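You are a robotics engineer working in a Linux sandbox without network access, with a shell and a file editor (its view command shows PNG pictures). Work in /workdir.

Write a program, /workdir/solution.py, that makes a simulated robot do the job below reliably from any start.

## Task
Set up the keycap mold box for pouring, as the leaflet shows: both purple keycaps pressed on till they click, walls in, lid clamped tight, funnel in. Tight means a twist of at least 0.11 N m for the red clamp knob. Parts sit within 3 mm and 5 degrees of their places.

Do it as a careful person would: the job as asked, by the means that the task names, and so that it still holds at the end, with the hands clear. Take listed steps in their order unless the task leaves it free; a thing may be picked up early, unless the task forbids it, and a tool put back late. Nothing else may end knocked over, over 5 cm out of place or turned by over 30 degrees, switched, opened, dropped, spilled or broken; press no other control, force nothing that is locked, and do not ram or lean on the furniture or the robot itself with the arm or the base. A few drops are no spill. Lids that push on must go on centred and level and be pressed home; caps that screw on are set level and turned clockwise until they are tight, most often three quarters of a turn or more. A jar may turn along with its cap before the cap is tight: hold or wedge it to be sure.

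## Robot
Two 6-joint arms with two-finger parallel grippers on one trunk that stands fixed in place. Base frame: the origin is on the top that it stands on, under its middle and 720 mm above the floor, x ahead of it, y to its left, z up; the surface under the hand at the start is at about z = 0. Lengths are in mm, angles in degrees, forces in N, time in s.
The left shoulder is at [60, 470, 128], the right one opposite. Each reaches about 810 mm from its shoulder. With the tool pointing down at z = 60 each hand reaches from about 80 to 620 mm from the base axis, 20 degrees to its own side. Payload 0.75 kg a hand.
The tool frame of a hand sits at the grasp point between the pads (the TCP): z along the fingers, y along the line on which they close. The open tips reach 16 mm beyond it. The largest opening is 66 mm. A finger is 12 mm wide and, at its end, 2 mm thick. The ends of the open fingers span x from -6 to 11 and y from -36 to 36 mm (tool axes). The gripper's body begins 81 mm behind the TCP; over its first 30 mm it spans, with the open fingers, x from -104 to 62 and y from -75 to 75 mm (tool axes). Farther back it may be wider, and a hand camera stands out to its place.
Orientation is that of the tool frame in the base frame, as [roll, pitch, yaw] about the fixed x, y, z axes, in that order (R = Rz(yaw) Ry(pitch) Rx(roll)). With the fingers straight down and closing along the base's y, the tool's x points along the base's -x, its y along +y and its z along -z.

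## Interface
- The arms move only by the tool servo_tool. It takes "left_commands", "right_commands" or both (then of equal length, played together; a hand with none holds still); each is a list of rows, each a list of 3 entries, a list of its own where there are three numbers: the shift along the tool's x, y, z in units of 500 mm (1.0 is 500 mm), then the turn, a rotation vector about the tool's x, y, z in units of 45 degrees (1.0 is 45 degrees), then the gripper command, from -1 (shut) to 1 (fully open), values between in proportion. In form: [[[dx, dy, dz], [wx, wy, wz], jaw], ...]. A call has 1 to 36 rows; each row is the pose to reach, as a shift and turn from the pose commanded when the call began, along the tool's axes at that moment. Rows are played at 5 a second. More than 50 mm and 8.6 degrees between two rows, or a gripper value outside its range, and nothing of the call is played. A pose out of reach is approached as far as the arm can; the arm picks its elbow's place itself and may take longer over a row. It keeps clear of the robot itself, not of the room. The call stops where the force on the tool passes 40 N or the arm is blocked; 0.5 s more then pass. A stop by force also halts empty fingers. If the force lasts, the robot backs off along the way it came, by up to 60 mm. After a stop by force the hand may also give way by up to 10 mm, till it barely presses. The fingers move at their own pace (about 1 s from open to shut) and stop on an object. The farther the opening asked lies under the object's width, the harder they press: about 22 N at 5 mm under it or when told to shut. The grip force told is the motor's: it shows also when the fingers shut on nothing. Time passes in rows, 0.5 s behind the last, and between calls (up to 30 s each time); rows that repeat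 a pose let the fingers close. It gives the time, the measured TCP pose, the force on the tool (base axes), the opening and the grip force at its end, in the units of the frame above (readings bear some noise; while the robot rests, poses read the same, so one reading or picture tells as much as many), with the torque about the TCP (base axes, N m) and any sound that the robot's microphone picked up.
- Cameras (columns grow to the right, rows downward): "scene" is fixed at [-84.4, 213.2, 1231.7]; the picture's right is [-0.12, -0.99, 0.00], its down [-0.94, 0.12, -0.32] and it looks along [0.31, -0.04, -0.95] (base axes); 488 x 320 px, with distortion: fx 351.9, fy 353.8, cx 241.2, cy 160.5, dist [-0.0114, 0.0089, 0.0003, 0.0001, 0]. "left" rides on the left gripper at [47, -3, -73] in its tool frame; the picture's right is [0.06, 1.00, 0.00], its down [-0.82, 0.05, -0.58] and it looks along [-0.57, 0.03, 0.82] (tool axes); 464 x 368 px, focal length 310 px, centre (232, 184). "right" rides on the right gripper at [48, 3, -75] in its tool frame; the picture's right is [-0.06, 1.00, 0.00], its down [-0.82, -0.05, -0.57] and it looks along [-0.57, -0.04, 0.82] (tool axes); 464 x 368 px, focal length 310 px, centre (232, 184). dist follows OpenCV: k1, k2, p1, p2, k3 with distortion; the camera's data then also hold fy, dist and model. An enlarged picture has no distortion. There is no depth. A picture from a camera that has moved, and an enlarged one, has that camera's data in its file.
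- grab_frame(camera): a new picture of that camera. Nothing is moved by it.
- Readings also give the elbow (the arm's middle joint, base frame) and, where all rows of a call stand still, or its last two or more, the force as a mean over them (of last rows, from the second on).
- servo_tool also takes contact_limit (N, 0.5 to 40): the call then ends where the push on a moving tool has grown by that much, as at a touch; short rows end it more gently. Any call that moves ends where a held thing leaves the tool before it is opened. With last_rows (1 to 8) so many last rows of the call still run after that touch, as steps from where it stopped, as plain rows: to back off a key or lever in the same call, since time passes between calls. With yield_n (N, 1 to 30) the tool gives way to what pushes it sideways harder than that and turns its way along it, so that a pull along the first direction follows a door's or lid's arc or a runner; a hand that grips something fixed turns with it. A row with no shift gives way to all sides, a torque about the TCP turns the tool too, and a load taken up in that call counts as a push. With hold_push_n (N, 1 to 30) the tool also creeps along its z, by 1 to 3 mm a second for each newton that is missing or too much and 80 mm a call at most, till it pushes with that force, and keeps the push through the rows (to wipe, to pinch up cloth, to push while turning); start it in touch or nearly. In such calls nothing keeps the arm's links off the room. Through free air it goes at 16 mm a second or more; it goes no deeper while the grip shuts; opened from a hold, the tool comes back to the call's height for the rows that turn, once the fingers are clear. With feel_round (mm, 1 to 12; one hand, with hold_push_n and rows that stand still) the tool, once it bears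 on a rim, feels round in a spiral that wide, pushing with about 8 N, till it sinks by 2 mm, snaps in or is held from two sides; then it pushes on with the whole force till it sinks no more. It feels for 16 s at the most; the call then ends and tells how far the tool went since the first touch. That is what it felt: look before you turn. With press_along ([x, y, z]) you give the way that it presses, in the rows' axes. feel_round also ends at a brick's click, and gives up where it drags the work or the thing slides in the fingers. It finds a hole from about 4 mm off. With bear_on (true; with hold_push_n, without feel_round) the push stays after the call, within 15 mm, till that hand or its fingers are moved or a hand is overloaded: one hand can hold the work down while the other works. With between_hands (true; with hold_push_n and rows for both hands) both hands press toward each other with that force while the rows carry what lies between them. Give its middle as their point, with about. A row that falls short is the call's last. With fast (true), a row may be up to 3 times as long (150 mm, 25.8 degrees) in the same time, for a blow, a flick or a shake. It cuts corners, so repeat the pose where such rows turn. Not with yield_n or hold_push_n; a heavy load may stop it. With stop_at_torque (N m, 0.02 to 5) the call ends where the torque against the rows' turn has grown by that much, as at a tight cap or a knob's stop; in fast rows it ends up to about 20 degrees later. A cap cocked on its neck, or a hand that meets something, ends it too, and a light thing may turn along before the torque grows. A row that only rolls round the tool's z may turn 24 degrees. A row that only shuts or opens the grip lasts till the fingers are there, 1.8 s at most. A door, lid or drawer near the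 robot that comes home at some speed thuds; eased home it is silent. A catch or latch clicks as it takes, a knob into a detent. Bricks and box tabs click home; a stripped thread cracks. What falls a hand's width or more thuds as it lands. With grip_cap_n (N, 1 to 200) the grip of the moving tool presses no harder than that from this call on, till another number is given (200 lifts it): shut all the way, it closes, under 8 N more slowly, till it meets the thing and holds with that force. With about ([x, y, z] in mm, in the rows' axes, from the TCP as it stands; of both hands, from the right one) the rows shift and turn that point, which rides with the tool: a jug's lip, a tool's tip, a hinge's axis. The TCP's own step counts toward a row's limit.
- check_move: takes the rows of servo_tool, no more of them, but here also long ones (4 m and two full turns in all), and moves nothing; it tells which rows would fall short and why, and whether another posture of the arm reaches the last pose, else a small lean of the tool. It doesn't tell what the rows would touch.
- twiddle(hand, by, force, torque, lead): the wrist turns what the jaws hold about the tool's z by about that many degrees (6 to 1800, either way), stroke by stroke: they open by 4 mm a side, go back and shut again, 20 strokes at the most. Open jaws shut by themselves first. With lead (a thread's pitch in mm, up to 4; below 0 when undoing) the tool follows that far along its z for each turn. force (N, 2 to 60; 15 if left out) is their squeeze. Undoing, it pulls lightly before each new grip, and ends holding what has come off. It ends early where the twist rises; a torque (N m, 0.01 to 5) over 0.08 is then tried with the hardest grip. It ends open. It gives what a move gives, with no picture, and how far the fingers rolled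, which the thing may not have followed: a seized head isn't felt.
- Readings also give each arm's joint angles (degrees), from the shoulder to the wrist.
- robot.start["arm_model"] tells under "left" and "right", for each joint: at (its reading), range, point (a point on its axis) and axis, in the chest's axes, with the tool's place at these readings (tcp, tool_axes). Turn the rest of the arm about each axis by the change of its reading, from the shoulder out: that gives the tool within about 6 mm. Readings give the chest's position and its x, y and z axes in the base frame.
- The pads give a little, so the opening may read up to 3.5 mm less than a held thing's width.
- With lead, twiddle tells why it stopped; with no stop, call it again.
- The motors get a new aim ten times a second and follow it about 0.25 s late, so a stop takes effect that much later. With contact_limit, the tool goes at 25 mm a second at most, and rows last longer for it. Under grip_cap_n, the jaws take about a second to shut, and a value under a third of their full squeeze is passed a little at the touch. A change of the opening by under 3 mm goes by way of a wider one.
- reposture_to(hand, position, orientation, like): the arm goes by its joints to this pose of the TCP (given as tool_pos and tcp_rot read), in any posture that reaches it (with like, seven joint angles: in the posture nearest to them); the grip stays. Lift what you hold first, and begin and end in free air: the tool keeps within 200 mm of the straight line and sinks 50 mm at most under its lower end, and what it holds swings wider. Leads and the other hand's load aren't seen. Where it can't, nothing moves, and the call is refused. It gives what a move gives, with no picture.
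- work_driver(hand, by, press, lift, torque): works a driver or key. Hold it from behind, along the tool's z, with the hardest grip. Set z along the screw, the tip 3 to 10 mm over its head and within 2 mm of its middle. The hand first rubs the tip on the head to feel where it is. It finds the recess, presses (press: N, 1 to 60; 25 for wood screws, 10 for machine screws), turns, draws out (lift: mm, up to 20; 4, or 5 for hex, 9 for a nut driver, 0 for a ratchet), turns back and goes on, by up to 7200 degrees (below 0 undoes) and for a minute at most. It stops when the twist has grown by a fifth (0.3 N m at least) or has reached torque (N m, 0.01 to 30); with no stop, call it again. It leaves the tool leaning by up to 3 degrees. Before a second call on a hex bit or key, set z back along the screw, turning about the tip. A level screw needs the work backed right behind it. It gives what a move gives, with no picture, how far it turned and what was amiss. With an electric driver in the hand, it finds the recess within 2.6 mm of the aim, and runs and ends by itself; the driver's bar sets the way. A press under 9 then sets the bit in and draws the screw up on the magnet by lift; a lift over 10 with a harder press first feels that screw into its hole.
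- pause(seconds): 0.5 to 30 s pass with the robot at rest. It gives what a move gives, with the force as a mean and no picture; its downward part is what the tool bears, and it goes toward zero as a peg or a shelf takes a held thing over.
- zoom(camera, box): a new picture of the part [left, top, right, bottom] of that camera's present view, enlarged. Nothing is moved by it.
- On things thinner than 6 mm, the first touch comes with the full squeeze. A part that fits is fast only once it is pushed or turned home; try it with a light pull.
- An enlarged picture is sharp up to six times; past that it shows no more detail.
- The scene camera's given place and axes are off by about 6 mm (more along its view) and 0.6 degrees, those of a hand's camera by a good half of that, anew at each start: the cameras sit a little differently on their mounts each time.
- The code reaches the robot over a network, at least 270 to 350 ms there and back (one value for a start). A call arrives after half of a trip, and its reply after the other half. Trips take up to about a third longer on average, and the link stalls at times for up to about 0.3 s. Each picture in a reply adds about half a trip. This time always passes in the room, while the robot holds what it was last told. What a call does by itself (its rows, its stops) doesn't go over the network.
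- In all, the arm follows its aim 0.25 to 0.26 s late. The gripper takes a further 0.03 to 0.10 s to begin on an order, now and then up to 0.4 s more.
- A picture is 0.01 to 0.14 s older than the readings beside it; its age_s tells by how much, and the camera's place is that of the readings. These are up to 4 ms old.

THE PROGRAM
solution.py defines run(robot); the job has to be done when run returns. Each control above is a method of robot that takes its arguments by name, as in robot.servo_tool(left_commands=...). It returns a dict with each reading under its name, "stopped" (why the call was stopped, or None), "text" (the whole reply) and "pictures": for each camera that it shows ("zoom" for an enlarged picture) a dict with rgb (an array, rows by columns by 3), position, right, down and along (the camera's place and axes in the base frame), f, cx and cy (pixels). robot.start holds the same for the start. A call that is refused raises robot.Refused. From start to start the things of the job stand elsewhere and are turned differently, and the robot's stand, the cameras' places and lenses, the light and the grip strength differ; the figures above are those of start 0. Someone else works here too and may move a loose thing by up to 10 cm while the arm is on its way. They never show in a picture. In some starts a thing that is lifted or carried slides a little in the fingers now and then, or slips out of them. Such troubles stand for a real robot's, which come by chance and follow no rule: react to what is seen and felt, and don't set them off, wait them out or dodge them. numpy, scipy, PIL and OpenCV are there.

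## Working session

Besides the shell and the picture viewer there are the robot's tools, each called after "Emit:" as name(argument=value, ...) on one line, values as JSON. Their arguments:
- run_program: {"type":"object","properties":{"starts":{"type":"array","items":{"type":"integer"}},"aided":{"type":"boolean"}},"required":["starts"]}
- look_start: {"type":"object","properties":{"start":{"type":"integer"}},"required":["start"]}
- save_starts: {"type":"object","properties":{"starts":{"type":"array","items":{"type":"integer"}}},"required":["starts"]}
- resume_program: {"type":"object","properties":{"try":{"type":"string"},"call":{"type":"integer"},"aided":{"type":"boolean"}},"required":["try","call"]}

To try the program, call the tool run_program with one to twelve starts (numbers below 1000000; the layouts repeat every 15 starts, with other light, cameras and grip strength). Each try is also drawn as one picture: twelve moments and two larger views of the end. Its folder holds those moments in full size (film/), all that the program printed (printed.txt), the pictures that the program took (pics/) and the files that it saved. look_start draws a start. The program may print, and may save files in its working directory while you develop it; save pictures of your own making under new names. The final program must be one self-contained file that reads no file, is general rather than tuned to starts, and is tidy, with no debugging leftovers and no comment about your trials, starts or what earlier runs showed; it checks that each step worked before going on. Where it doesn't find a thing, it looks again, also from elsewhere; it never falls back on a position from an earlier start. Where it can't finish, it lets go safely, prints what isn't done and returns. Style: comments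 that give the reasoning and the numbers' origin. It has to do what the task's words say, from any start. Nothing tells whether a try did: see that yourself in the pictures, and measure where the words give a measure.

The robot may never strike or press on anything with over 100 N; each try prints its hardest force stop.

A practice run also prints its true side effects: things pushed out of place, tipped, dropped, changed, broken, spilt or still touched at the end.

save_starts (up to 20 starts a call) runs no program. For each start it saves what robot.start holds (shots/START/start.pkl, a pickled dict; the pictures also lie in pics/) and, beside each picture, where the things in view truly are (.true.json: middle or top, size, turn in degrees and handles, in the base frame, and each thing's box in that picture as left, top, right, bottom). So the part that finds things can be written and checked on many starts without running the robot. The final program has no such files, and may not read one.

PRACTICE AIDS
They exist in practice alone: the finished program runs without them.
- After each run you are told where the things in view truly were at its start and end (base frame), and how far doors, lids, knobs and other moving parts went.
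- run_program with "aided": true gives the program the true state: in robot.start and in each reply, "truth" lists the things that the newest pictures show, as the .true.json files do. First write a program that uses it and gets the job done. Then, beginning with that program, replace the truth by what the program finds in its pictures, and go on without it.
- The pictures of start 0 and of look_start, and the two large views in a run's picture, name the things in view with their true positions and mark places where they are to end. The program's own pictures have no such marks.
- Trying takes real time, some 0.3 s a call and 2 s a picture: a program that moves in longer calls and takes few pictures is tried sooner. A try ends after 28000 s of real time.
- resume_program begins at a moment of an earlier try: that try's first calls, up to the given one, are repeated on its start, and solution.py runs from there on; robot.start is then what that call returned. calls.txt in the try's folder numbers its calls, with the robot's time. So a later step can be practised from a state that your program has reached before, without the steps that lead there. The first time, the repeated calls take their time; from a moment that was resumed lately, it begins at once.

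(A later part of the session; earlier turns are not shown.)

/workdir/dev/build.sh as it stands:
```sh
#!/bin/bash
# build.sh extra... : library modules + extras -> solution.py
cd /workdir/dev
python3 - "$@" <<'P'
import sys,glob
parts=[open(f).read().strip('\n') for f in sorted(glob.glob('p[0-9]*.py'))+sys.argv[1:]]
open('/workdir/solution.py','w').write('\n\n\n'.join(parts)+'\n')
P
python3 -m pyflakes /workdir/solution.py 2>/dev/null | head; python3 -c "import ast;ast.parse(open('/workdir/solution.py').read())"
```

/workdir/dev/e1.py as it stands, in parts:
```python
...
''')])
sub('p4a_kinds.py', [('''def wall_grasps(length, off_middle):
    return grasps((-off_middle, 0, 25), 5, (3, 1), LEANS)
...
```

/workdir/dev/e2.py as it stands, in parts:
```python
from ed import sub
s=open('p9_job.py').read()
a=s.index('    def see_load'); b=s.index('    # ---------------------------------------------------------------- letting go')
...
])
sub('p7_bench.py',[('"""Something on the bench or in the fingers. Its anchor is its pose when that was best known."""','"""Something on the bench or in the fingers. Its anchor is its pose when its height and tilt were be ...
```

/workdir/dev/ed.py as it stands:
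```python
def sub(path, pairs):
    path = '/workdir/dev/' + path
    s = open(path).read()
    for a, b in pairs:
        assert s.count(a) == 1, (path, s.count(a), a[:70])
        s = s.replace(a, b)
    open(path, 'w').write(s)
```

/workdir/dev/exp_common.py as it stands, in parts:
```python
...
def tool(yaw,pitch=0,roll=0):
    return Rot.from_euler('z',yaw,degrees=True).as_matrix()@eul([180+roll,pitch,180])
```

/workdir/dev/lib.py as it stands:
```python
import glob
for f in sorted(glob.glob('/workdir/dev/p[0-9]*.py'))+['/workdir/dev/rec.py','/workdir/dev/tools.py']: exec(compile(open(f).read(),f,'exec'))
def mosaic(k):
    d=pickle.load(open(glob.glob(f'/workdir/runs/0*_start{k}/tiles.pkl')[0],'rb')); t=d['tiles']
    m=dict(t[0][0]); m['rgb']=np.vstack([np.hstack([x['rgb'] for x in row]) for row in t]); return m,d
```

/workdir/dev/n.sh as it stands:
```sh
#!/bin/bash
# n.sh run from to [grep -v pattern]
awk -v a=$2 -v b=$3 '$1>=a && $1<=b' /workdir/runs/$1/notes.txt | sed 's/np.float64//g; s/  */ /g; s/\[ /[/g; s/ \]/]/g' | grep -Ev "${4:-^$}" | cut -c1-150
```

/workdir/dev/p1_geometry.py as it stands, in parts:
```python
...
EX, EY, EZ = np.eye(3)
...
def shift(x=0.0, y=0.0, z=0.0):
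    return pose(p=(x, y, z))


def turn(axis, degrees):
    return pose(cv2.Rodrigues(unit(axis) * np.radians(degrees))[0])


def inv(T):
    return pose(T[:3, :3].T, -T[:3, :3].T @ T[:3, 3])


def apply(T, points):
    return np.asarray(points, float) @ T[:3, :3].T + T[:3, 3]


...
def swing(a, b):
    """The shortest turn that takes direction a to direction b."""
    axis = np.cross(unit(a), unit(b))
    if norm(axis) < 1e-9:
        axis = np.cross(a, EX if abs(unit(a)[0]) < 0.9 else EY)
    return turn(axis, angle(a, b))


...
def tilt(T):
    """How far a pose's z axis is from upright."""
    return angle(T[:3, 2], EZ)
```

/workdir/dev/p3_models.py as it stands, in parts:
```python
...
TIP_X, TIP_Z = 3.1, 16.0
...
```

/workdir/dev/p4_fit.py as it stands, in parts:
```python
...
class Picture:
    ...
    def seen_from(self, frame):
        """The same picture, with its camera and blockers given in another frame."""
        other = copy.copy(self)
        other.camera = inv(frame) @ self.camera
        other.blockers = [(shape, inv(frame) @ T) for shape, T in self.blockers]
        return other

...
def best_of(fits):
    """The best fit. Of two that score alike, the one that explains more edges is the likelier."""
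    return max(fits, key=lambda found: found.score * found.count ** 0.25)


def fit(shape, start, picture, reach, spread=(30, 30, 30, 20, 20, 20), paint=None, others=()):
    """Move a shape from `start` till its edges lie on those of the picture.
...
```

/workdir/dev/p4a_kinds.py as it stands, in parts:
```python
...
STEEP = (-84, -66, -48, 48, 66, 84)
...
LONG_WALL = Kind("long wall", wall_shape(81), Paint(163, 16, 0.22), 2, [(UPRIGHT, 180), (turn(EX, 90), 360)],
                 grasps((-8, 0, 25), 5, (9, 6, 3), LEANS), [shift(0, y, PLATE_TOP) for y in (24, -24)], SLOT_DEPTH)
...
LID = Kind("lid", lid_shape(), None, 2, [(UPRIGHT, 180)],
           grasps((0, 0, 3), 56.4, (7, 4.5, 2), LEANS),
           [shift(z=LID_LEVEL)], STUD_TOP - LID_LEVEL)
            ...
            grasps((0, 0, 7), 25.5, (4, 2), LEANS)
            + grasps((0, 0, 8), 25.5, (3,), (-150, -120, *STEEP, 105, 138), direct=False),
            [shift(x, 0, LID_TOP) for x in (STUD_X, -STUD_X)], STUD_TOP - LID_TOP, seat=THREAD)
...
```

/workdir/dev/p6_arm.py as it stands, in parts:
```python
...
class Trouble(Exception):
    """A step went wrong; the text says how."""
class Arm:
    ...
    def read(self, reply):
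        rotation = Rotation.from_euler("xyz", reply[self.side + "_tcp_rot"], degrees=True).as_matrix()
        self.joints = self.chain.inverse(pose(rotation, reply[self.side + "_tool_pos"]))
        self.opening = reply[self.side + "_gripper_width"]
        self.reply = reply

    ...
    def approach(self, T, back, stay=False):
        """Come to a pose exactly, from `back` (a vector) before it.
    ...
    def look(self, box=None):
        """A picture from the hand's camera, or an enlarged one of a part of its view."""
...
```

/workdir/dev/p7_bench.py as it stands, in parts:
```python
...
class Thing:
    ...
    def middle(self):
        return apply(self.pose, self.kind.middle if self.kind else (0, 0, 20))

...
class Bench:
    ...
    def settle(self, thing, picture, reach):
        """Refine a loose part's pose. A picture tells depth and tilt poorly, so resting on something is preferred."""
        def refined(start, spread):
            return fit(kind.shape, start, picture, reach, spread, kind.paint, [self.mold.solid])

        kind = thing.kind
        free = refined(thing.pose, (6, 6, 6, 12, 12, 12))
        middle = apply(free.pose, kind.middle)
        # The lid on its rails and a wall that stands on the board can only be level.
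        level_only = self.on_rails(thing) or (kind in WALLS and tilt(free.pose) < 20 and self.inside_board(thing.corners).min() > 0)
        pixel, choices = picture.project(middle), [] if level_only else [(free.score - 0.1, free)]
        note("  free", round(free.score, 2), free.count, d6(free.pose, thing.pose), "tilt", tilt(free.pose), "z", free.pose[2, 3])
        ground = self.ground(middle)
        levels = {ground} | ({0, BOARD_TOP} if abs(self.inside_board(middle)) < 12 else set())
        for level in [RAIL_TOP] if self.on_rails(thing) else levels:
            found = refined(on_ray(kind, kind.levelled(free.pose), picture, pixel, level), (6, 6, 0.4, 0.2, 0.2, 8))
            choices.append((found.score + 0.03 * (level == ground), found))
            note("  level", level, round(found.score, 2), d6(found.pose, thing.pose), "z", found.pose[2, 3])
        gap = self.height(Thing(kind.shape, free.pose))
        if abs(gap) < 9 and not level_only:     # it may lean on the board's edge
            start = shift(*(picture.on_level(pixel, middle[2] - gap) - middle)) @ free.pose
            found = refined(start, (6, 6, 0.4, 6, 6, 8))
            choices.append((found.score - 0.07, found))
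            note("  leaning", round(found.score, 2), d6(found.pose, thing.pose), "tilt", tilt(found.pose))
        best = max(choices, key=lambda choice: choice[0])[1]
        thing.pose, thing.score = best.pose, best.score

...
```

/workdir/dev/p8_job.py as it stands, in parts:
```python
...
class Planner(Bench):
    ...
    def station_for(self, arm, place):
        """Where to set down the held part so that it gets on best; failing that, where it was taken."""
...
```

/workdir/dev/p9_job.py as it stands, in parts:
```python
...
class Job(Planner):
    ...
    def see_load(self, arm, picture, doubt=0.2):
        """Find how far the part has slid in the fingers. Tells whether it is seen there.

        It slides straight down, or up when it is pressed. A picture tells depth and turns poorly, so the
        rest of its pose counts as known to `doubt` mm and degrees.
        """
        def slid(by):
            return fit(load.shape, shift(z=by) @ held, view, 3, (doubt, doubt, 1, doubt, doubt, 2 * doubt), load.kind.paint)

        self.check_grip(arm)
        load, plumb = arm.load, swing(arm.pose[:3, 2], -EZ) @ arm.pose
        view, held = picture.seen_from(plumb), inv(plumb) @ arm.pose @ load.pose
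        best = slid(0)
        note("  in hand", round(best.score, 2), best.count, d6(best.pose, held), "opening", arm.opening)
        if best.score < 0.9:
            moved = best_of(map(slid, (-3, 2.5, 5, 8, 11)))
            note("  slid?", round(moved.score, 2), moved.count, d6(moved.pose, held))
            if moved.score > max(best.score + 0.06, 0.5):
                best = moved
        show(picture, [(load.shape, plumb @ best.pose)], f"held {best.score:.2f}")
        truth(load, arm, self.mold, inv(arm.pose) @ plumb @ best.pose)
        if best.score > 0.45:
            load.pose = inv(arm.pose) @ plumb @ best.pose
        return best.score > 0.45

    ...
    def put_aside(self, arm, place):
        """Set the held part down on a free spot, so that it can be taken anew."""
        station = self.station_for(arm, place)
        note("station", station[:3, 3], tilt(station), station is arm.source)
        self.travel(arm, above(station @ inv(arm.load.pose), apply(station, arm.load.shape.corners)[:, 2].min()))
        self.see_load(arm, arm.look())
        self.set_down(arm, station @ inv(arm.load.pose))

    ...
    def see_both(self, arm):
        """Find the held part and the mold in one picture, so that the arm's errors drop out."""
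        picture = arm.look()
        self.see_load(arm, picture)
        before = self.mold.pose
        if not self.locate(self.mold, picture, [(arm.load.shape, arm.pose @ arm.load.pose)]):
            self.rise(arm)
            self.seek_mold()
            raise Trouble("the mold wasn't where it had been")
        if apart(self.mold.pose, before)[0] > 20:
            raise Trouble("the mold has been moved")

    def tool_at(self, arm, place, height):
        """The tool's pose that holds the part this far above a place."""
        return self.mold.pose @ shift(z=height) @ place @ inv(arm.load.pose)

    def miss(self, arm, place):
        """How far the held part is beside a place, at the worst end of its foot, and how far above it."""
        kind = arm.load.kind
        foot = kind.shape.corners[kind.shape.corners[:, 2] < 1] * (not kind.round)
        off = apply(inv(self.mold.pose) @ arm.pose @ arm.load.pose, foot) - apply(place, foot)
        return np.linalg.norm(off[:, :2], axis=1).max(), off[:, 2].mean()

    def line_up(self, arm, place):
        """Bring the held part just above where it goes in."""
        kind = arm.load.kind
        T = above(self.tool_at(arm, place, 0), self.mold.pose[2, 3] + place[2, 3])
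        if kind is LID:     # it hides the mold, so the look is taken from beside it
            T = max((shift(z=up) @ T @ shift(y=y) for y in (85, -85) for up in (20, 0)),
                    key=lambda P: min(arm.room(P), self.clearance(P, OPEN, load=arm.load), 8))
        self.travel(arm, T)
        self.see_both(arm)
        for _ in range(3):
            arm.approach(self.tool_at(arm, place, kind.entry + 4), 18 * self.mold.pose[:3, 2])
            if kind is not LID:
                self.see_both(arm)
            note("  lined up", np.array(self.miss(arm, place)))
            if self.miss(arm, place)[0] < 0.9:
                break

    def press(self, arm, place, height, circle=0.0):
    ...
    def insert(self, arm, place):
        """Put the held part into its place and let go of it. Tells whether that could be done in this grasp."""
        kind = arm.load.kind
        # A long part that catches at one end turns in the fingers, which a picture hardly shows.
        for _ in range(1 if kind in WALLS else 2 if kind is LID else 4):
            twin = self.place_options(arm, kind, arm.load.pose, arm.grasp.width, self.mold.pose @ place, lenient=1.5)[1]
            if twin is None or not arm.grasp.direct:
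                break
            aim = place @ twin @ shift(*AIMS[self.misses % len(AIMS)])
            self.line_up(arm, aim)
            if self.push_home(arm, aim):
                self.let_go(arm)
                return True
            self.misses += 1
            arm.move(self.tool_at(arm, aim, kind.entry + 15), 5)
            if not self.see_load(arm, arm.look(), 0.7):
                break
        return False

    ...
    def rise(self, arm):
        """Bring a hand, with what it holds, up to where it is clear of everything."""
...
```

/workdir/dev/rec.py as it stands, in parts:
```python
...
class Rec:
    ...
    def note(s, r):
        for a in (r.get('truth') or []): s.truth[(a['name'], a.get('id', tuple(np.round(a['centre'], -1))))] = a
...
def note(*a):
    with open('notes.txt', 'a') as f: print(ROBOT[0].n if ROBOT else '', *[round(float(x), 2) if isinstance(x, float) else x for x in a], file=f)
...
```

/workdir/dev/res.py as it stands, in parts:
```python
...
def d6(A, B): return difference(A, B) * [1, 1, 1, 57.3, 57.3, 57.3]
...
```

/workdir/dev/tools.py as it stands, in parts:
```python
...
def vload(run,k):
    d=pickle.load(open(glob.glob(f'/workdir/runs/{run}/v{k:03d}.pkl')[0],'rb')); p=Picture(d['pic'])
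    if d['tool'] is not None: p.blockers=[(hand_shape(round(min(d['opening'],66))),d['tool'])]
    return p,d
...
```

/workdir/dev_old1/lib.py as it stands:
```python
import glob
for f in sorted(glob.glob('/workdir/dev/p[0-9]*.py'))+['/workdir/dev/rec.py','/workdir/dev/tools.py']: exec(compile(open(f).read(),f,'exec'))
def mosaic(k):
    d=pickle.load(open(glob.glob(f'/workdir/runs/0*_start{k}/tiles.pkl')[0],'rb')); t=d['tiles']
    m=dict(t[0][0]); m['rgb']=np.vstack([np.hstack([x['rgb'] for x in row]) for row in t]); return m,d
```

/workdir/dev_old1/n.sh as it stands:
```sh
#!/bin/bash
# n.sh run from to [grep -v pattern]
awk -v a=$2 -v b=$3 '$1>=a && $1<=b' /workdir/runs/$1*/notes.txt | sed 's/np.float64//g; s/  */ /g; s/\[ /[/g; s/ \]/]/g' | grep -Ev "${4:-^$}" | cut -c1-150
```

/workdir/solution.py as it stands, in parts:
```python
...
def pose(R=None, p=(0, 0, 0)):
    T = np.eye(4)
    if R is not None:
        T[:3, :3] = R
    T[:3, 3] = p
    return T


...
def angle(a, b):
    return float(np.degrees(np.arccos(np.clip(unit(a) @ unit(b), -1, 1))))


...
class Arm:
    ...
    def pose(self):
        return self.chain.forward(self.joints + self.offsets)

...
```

```bash
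cd /workdir/dev; python3 - <<'E'
from ed import sub
sub('p4a_kinds.py',[('(-150, -120, *STEEP, 105, 138)','(-150, -120, *STEEP, 105, 138, 180)')])
sub('p7_bench.py',[('''        best = max(choices, key=lambda choice: choice[0])[1]
        thing.pose, thing.score''','''        # From some sides a leaning part looks like an upright one, so what was seen before counts a little too.
        best = max(choices, key=lambda choice: choice[0] - 0.04 * (angle(choice[1].pose[:3, 2], thing.pose[:3, 2]) > 18))[1]
        thing.pose, thing.score''')])
E
./build.sh rec.py; python3 -m py_compile ../solution.py && echo ok; cd ..; for r in runs/021*; do awk -v r=${r#runs/} '/=====/{k=$3" "$4} / in hand /{a=$4} /slid\?/{ if ($3>a+0.06 && $3>0.5) print r,k,a,$0}' $r/notes.txt; done | sed 's/  */ /g' | cut -c1-100
```

```text
ok
021_start0 long wall 0.56 141 slid? 0.77 232 [ 0.31 0.02 5.21 0.01 0.01 -0.12]
021_start5 long wall 0.49 199 slid? 0.57 231 [0.08 0.69 8.36 0.39 0.04 0.15]
021_start8 keycap 0.81 144 slid? 0.9 189 [-0.03 0.11 1.81 -0. 0.05 0.05]
021_start8 lid 0.78 368 slid? 0.93 351 [-0.27 -0.05 5.21 0.04 -1.01 -0.2 ]
```

```bash
cd /workdir; dev/n.sh 021_start5 190 225 "short|free|level|leaning" | cut -c1-130; dev/n.sh 021_start0 135 150 "short|free|level|leaning|located" | cut -c1-130
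```

```text
192 at [-0.19 -0.97 -1.06 0.18 -0.07 -0.08]
193 grip 3.7 32.8 [-0.59 -1.15 -0.87 0.19 0.04 -0.18]
196 in hand 0.85 250 [0.44 -0.03 -0.06 -0. -0.38 -0.06] opening 3.7
196 slid? 0.85 250 [0.54 -0.04 -0.29 -0.01 -0.28 -0.06]
196 v058 held 0.85
196 TRUE rel [-224.91 163.29 83.] yaw 8.0 tilt 0 base [142.0, 171.0, 37.0] -98.0 6 est rel [224.61 -169.61 64.77]
199 in hand 0.49 250 [0.04 0.04 0.96 0.03 -0.02 0.15] opening 3.7
199 slid? 0.57 231 [0.08 0.69 8.36 0.39 0.04 0.15]
199 v059 held 0.57
199 TRUE rel [-1.5 25.04 103.] yaw 181.0 tilt 9 base [142.0, 171.0, 37.0] -98.0 6 est rel [0.31 -30.77 95.64]
199 v060 located 0.94
205 in hand 0.69 232 [0.03 0.14 0.14 0.08 0.02 0.06] opening 3.7
205 slid? 0.7 232 [-0.04 0.15 0.34 0.09 -0. 0.07]
205 v061 held 0.69
205 TRUE rel [-0.8 20.08 74.] yaw 181.0 tilt 9 base [142.0, 171.0, 37.0] -98.0 6 est rel [0.32 -23.33 67.54]
205 v062 located 0.90
205 lined up [0.99 36.37]
211 in hand 0.7 231 [0.03 0.01 -0.01 0.01 0.01 0.01] opening 3.7
211 slid? 0.7 231 [0.12 -0. -0.23 -0.01 0.03 0.]
211 v063 held 0.70
211 TRUE rel [-0.94 21.07 75.] yaw 181.0 tilt 9 base [142.0, 171.0, 37.0] -98.0 6 est rel [0.14 -24.64 68.81]
211 v064 located 0.89
211 lined up [0.82 37.79]
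212 down 31.0 0.0 False [1.45 32.36] [-0.5, -0.9, 4.3]
213 down 29.0 0.0 False [1.28 30.18] [-0.5, -0.6, 4.5]
214 down 27.0 0.0 False [1.23 28.16] [-0.4, -0.3, 4.3]
215 down 25.0 0.0 False [1.13 26.36] [-0.9, -0.3, 4.0]
216 down 23.0 0.0 False [1.2 24.4] [0.6, -1.2, 3.8]
217 down 20.0 0.0 False [1.65 21.11] [-0.8, -1.6, 4.5]
218 down 15.0 0.0 True [1.65 17.99] [-2.4, 0.0, 8.8]
218 TRUE rel [0.9 22.34 56.] yaw 181.0 tilt 9 base [142.0, 171.0, 37.0] -98.0 6 est rel [-1.41 -24.75 48.99]
219 down 15.0 2.5 False [1.56 15.7] [-0.6, -1.1, 3.5]
219 TRUE rel [0.9 22.34 53.] yaw 181.0 tilt 9 base [142.0, 171.0, 37.0] -98.0 6 est rel [-1.37 -24.58 46.7]
220 down 10.0 0.0 True [1.38 14.9] [-1.2, 2.3, 15.1]
220 TRUE rel [0.76 23.33 52.] yaw 181.0 tilt 9 base [142.0, 171.0, 37.0] -98.0 6 est rel [-0.99 -24.75 45.9]
221 down 10.0 2.5 False [0.92 9.42] [0.1, -1.2, 3.5]
221 TRUE rel [-0.23 23.19 48.] yaw 181.0 tilt 7 base [142.0, 171.0, 37.0] -98.0 6 est rel [-0.62 -24.63 40.42]
222 down 5.0 0.0 True [1.03 7.27] [-0.8, 1.1, 10.7]
222 TRUE rel [0.76 23.33 46.] yaw 181.0 tilt 7 base [142.0, 171.0, 37.0] -98.0 6 est rel [-0.55 -24.88 38.27]
223 down 5.0 2.5 False [0.72 4.57] [-0.1, -0.1, 1.4]
223 TRUE rel [-0.23 23.19 43.] yaw 181.0 tilt 7 base [142.0, 171.0, 37.0] -98.0 6 est rel [-0.39 -24.61 35.57]
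224 down 0.0 0.0 True [1.01 2.23] [-1.2, 2.5, 10.0]
224 TRUE rel [-0.37 24.18 41.] yaw 180.0 tilt 7 base [142.0, 171.0, 37.0] -98.0 6 est rel [-0.57 -24.84 33.23]
225 down 0.0 2.5 False [0.68 -1.08] [-1.0, 0.9, 0.2]
225 TRUE rel [-0.37 24.18 37.] yaw 181.0 tilt 6 base [142.0, 171.0, 37.0] -98.0 6 est rel [-0.3 -24.59 29.92]
135 at [-1.07 1.09 -0.16 0.21 0.08 -0.27]
136 grip 4.1 22.0 [-0.36 1.28 -0.06 0.11 0.08 -0.07]
139 in hand 0.91 250 [-1.13 0. 0.57 0.01 -0.07 0.03] opening 4.1
139 v042 held 0.91
139 TRUE rel [297.77 -154.96 77.] yaw -193.0 tilt 1 base [189.0, 38.0, 40.0] 103.0 0 est rel [296.18 -157.86 78.96]
141 in hand 0.56 250 [0.03 0.03 0.01 0.02 -0.05 -0.1] opening 4.1
141 slid? 0.77 232 [0.31 0.02 5.21 0.01 0.01 -0.12]
141 v043 held 0.77
141 TRUE rel [0.3 23.54 99.] yaw -179.0 tilt 5 base [189.0, 38.0, 40.0] 103.0 0 est rel [-0.64 23.84 96.58]
147 in hand 0.81 232 [0.06 0.01 0.05 0.01 0. -0.03] opening 4.1
147 slid? 0.81 232 [0.01 0.01 0.3 0.01 -0.01 -0.03]
147 v045 held 0.81
147 TRUE rel [1.5 24.28 69.] yaw -180.0 tilt 5 base [189.0, 38.0, 40.0] 103.0 0 est rel [1.17 24.59 66.51]
147 lined up [1.33 35.49]
```

```bash
cd /workdir/dev; cat > t31.py <<'E'
exec(open('/workdir/dev/lib.py').read())
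import re
def test(run,k0,k1):
    p0,d0=vload(run,k0); p,d=vload(run,k1); tool=d['tool']; H=inv(d0['tool'])@d0['items'][0]
    plumb=swing(tool[:3,2],-EZ)@tool; view=p.seen_from(plumb); held=inv(plumb)@tool@H
    pads=inv(plumb)@tool@shift(TIP_X,0,TIP_Z-5); out=[]
    for sag in (-3,0,3,6,9):
        f=best_of(fit(LONG_WALL.shape,shift(z=by)@pads@turn(EY,sag)@inv(pads)@held,view,3,(.3,.2,1,.2,1 if sag else .2,.4),LONG_WALL.paint) for by in (0,2.5,5))
        dd=d6(f.pose,held); out.append(f"{sag}:{f.score:.2f}({dd[2]:.1f},{dd[4]:.1f})")
    print(run,k1,*out,flush=True)
for run in sorted(os.listdir('/workdir/runs')):
    if not run.startswith('021'): continue
    kind=None; first=None
    for l in open(f'/workdir/runs/{run}/notes.txt'):
        if '=====' in l: kind=l.split('===== ')[1].strip(); first=None
        m=re.match(r'\d+ v(\d+) held',l)
        if m and kind=='long wall':
            if first is None: first=int(m[1])
            else: test(run,first,int(m[1]))
E
OMP_NUM_THREADS=1 python3 t31.py
```

```text
021_start0 43 -3:0.66(6.4,-2.9) 0:0.78(5.3,-0.0) 3:0.86(3.3,4.4) 6:0.88(3.3,5.1) 9:0.81(0.5,9.6)
021_start0 45 -3:0.68(6.3,-3.0) 0:0.81(5.3,-0.0) 3:0.87(3.7,4.2) 6:0.86(2.4,6.1) 9:0.83(1.1,9.0)
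021_start0 47 -3:0.66(6.3,-3.1) 0:0.80(5.3,-0.0) 3:0.87(3.7,4.2) 6:0.83(2.3,5.9) 9:0.83(0.5,9.7)
021_start0 49 -3:0.66(6.5,-2.7) 0:0.80(5.3,-0.0) 3:0.88(3.6,4.2) 6:0.90(2.0,5.7) 9:0.84(0.6,8.4)
021_start0 57 -3:0.82(1.0,-2.7) 0:0.90(0.4,-0.1) 3:0.87(-0.9,2.8) 6:0.78(4.8,4.4) 9:0.78(6.4,8.7)
021_start0 59 -3:0.80(1.3,-2.9) 0:0.86(0.4,-0.1) 3:0.79(-1.0,2.9) 6:0.68(5.7,4.8) 9:0.65(6.3,8.6)
021_start0 61 -3:0.78(0.9,-2.7) 0:0.87(0.3,-0.1) 3:0.86(-1.0,1.3) 6:0.72(2.2,6.6) 9:0.70(0.1,10.1)
021_start0 63 -3:0.79(1.3,-3.0) 0:0.87(0.4,-0.1) 3:0.78(-1.2,2.9) 6:0.71(2.0,6.9) 9:0.66(6.2,8.5)
021_start1 54 -3:0.84(1.6,-2.8) 0:0.93(0.6,-0.0) 3:0.88(-0.7,1.6) 6:0.75(1.4,6.0) 9:0.75(3.4,8.3)
021_start1 56 -3:0.86(1.4,-2.7) 0:0.94(0.8,-0.0) 3:0.92(-0.9,1.7) 6:0.77(-2.1,4.7) 9:0.71(3.1,9.5)
021_start1 64 -3:0.82(1.5,-2.8) 0:0.91(0.5,0.0) 3:0.80(-0.7,2.9) 6:0.76(2.4,6.0) 9:0.74(3.2,9.3)
021_start1 66 -3:0.84(1.3,-2.8) 0:0.90(0.7,-0.0) 3:0.87(-0.8,1.5) 6:0.77(1.3,5.9) 9:0.72(-0.1,8.9)
021_start1 68 -3:0.86(1.3,-2.8) 0:0.91(0.7,-0.0) 3:0.88(-0.9,1.7) 6:0.76(1.9,5.8) 9:0.68(-0.2,8.7)
021_start1 70 -3:0.84(1.3,-2.7) 0:0.89(0.7,-0.0) 3:0.85(-0.6,2.9) 6:0.69(1.9,5.8) 9:0.68(5.7,8.8)
021_start5 49 -3:0.79(1.4,-3.0) 0:0.88(0.0,-0.0) 3:0.82(-1.1,2.6) 6:0.75(2.9,5.5) 9:0.70(2.4,8.1)
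021_start5 51 -3:0.73(1.1,-2.9) 0:0.84(-0.2,0.1) 3:0.82(-1.1,2.1) 6:0.66(0.3,5.9) 9:0.60(1.0,8.3)
021_start5 59 -3:0.49(1.9,-1.7) 0:0.58(7.5,0.0) 3:0.77(6.0,4.4) 6:0.90(5.2,6.0) 9:0.87(3.9,8.6)
021_start5 61 -3:0.48(1.8,-1.7) 0:0.62(7.5,0.0) 3:0.81(6.1,4.4) 6:0.90(5.2,6.0) 9:0.85(3.6,8.8)
021_start5 63 -3:0.47(1.8,-1.7) 0:0.54(7.7,0.0) 3:0.79(6.0,4.6) 6:0.88(5.2,6.0) 9:0.84(3.9,8.6)
021_start8 59 -3:0.84(0.5,-1.0) 0:0.86(0.2,-0.1) 3:0.80(-1.0,2.3) 6:0.65(3.0,5.7) 9:0.60(3.2,8.5)
021_start8 61 -3:0.86(0.6,-1.0) 0:0.87(0.1,-0.1) 3:0.81(-1.0,2.3) 6:0.70(1.0,5.0) 9:0.62(0.3,7.9)
021_start8 69 -3:0.84(0.6,-0.7) 0:0.89(0.2,0.0) 3:0.82(-0.9,2.5) 6:0.61(0.8,5.4) 9:0.59(3.0,7.8)
021_start8 71 -3:0.78(1.6,-2.8) 0:0.86(0.5,0.0) 3:0.80(-0.8,2.7) 6:0.75(0.8,5.4) 9:0.65(-0.2,8.0)
```

```bash
cd /workdir/dev; python3 - <<'E'
from ed import sub
sub('p9_job.py',[('''        It slides straight down, or up when it is pressed. A picture tells depth and turns poorly, so the
        rest of its pose counts as known to `doubt` mm and degrees.
        """
        def slid(by):
            return fit(load.shape, shift(z=by) @ held, view, 3, (doubt, doubt, 1, doubt, doubt, 2 * doubt), load.kind.paint)
''','''        It slides straight down, or up when it is pressed, and sags if it is held off its middle. A picture
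        tells depth and turns poorly, so the rest of its pose counts as known to `doubt` mm and degrees.
        """
        def slid(by, sag):
            start = shift(z=by) @ pads @ turn(EY, sag) @ inv(pads) @ held
            return fit(load.shape, start, view, 3, (doubt, doubt, 1, doubt, doubt + (sag != 0), 2 * doubt), load.kind.paint)
'''),
('''        best = slid(0)
''','''        pads = inv(plumb) @ arm.pose @ shift(TIP_X, 0, TIP_Z - 5)
        lever = pads[0, 3] - apply(held, load.kind.middle)[0]
        best = slid(0, 0)
'''),
('''            moved = best_of(map(slid, (-3, 2.5, 5, 8, 11)))
''','''            sags = np.sign(lever) * np.arange(0, 11, 3.5) if abs(lever) > 5.5 else [0]
            moved = best_of(slid(by, sag) for by in (-3, 0, 2.5, 5, 8, 11) for sag in sags)
'''),
('''        """Find the held part and the mold in one picture, so that the arm's errors drop out."""
        picture = arm.look()
        self.see_load(arm, picture)
''','''        """Find the held part and the mold in one picture, so that the arm's errors drop out.

        Tells whether the part sits in the fingers as it should.
        """
        picture = arm.look()
        sits = self.see_load(arm, picture)
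'''),
('''            raise Trouble("the mold has been moved")
''','''            raise Trouble("the mold has been moved")
        return sits
'''),
('''        """Bring the held part just above where it goes in."""''','''        """Bring the held part just above where it goes in. Tells whether it still sits in the fingers as it should."""'''),
('''        self.see_both(arm)
        for _ in range(3):
            arm.approach(self.tool_at(arm, place, kind.entry + 4), 18 * self.mold.pose[:3, 2])
            if kind is not LID:
                self.see_both(arm)
            note("  lined up", np.array(self.miss(arm, place)))
            if self.miss(arm, place)[0] < 0.9:
                break
''','''        if not self.see_both(arm):
            return False
        for _ in range(3):
            arm.approach(self.tool_at(arm, place, kind.entry + 4), 18 * self.mold.pose[:3, 2])
            if not (self.see_load(arm, arm.look()) if kind is LID else self.see_both(arm)):
                return False
            note("  lined up", np.array(self.miss(arm, place)))
            if self.miss(arm, place)[0] < 0.9 and tilt(inv(self.mold.pose) @ arm.pose @ arm.load.pose) < 2:
                break
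        return True
'''),
('''            self.line_up(arm, aim)
            if self.push_home''','''            if not self.line_up(arm, aim):
                break
            if self.push_home'''),
('''        station = self.station_for(arm, place)
''','''        self.rise(arm)
        station = self.station_for(arm, place)
'''),
])
E
./build.sh rec.py; OMP_NUM_THREADS=1 timeout 560 python3 mock.py 7 | cut -c1-600
```

```text
The mold box is ready for pouring.

time 174
long wall [  0.  -23.8  31. ] short wall [-43.8   0.1  31. ] long wall [-0.1 24.1 31. ] short wall [44.1  0.  31. ] lid [ 0.9  0.4 51. ] funnel [-0.3  0.4 64. ] keycap [15.3 -0.  25.9] knob [68.   0.  60.9] keycap [-15.   -0.   25.9] knob [-68.    0.   60.9] 
```

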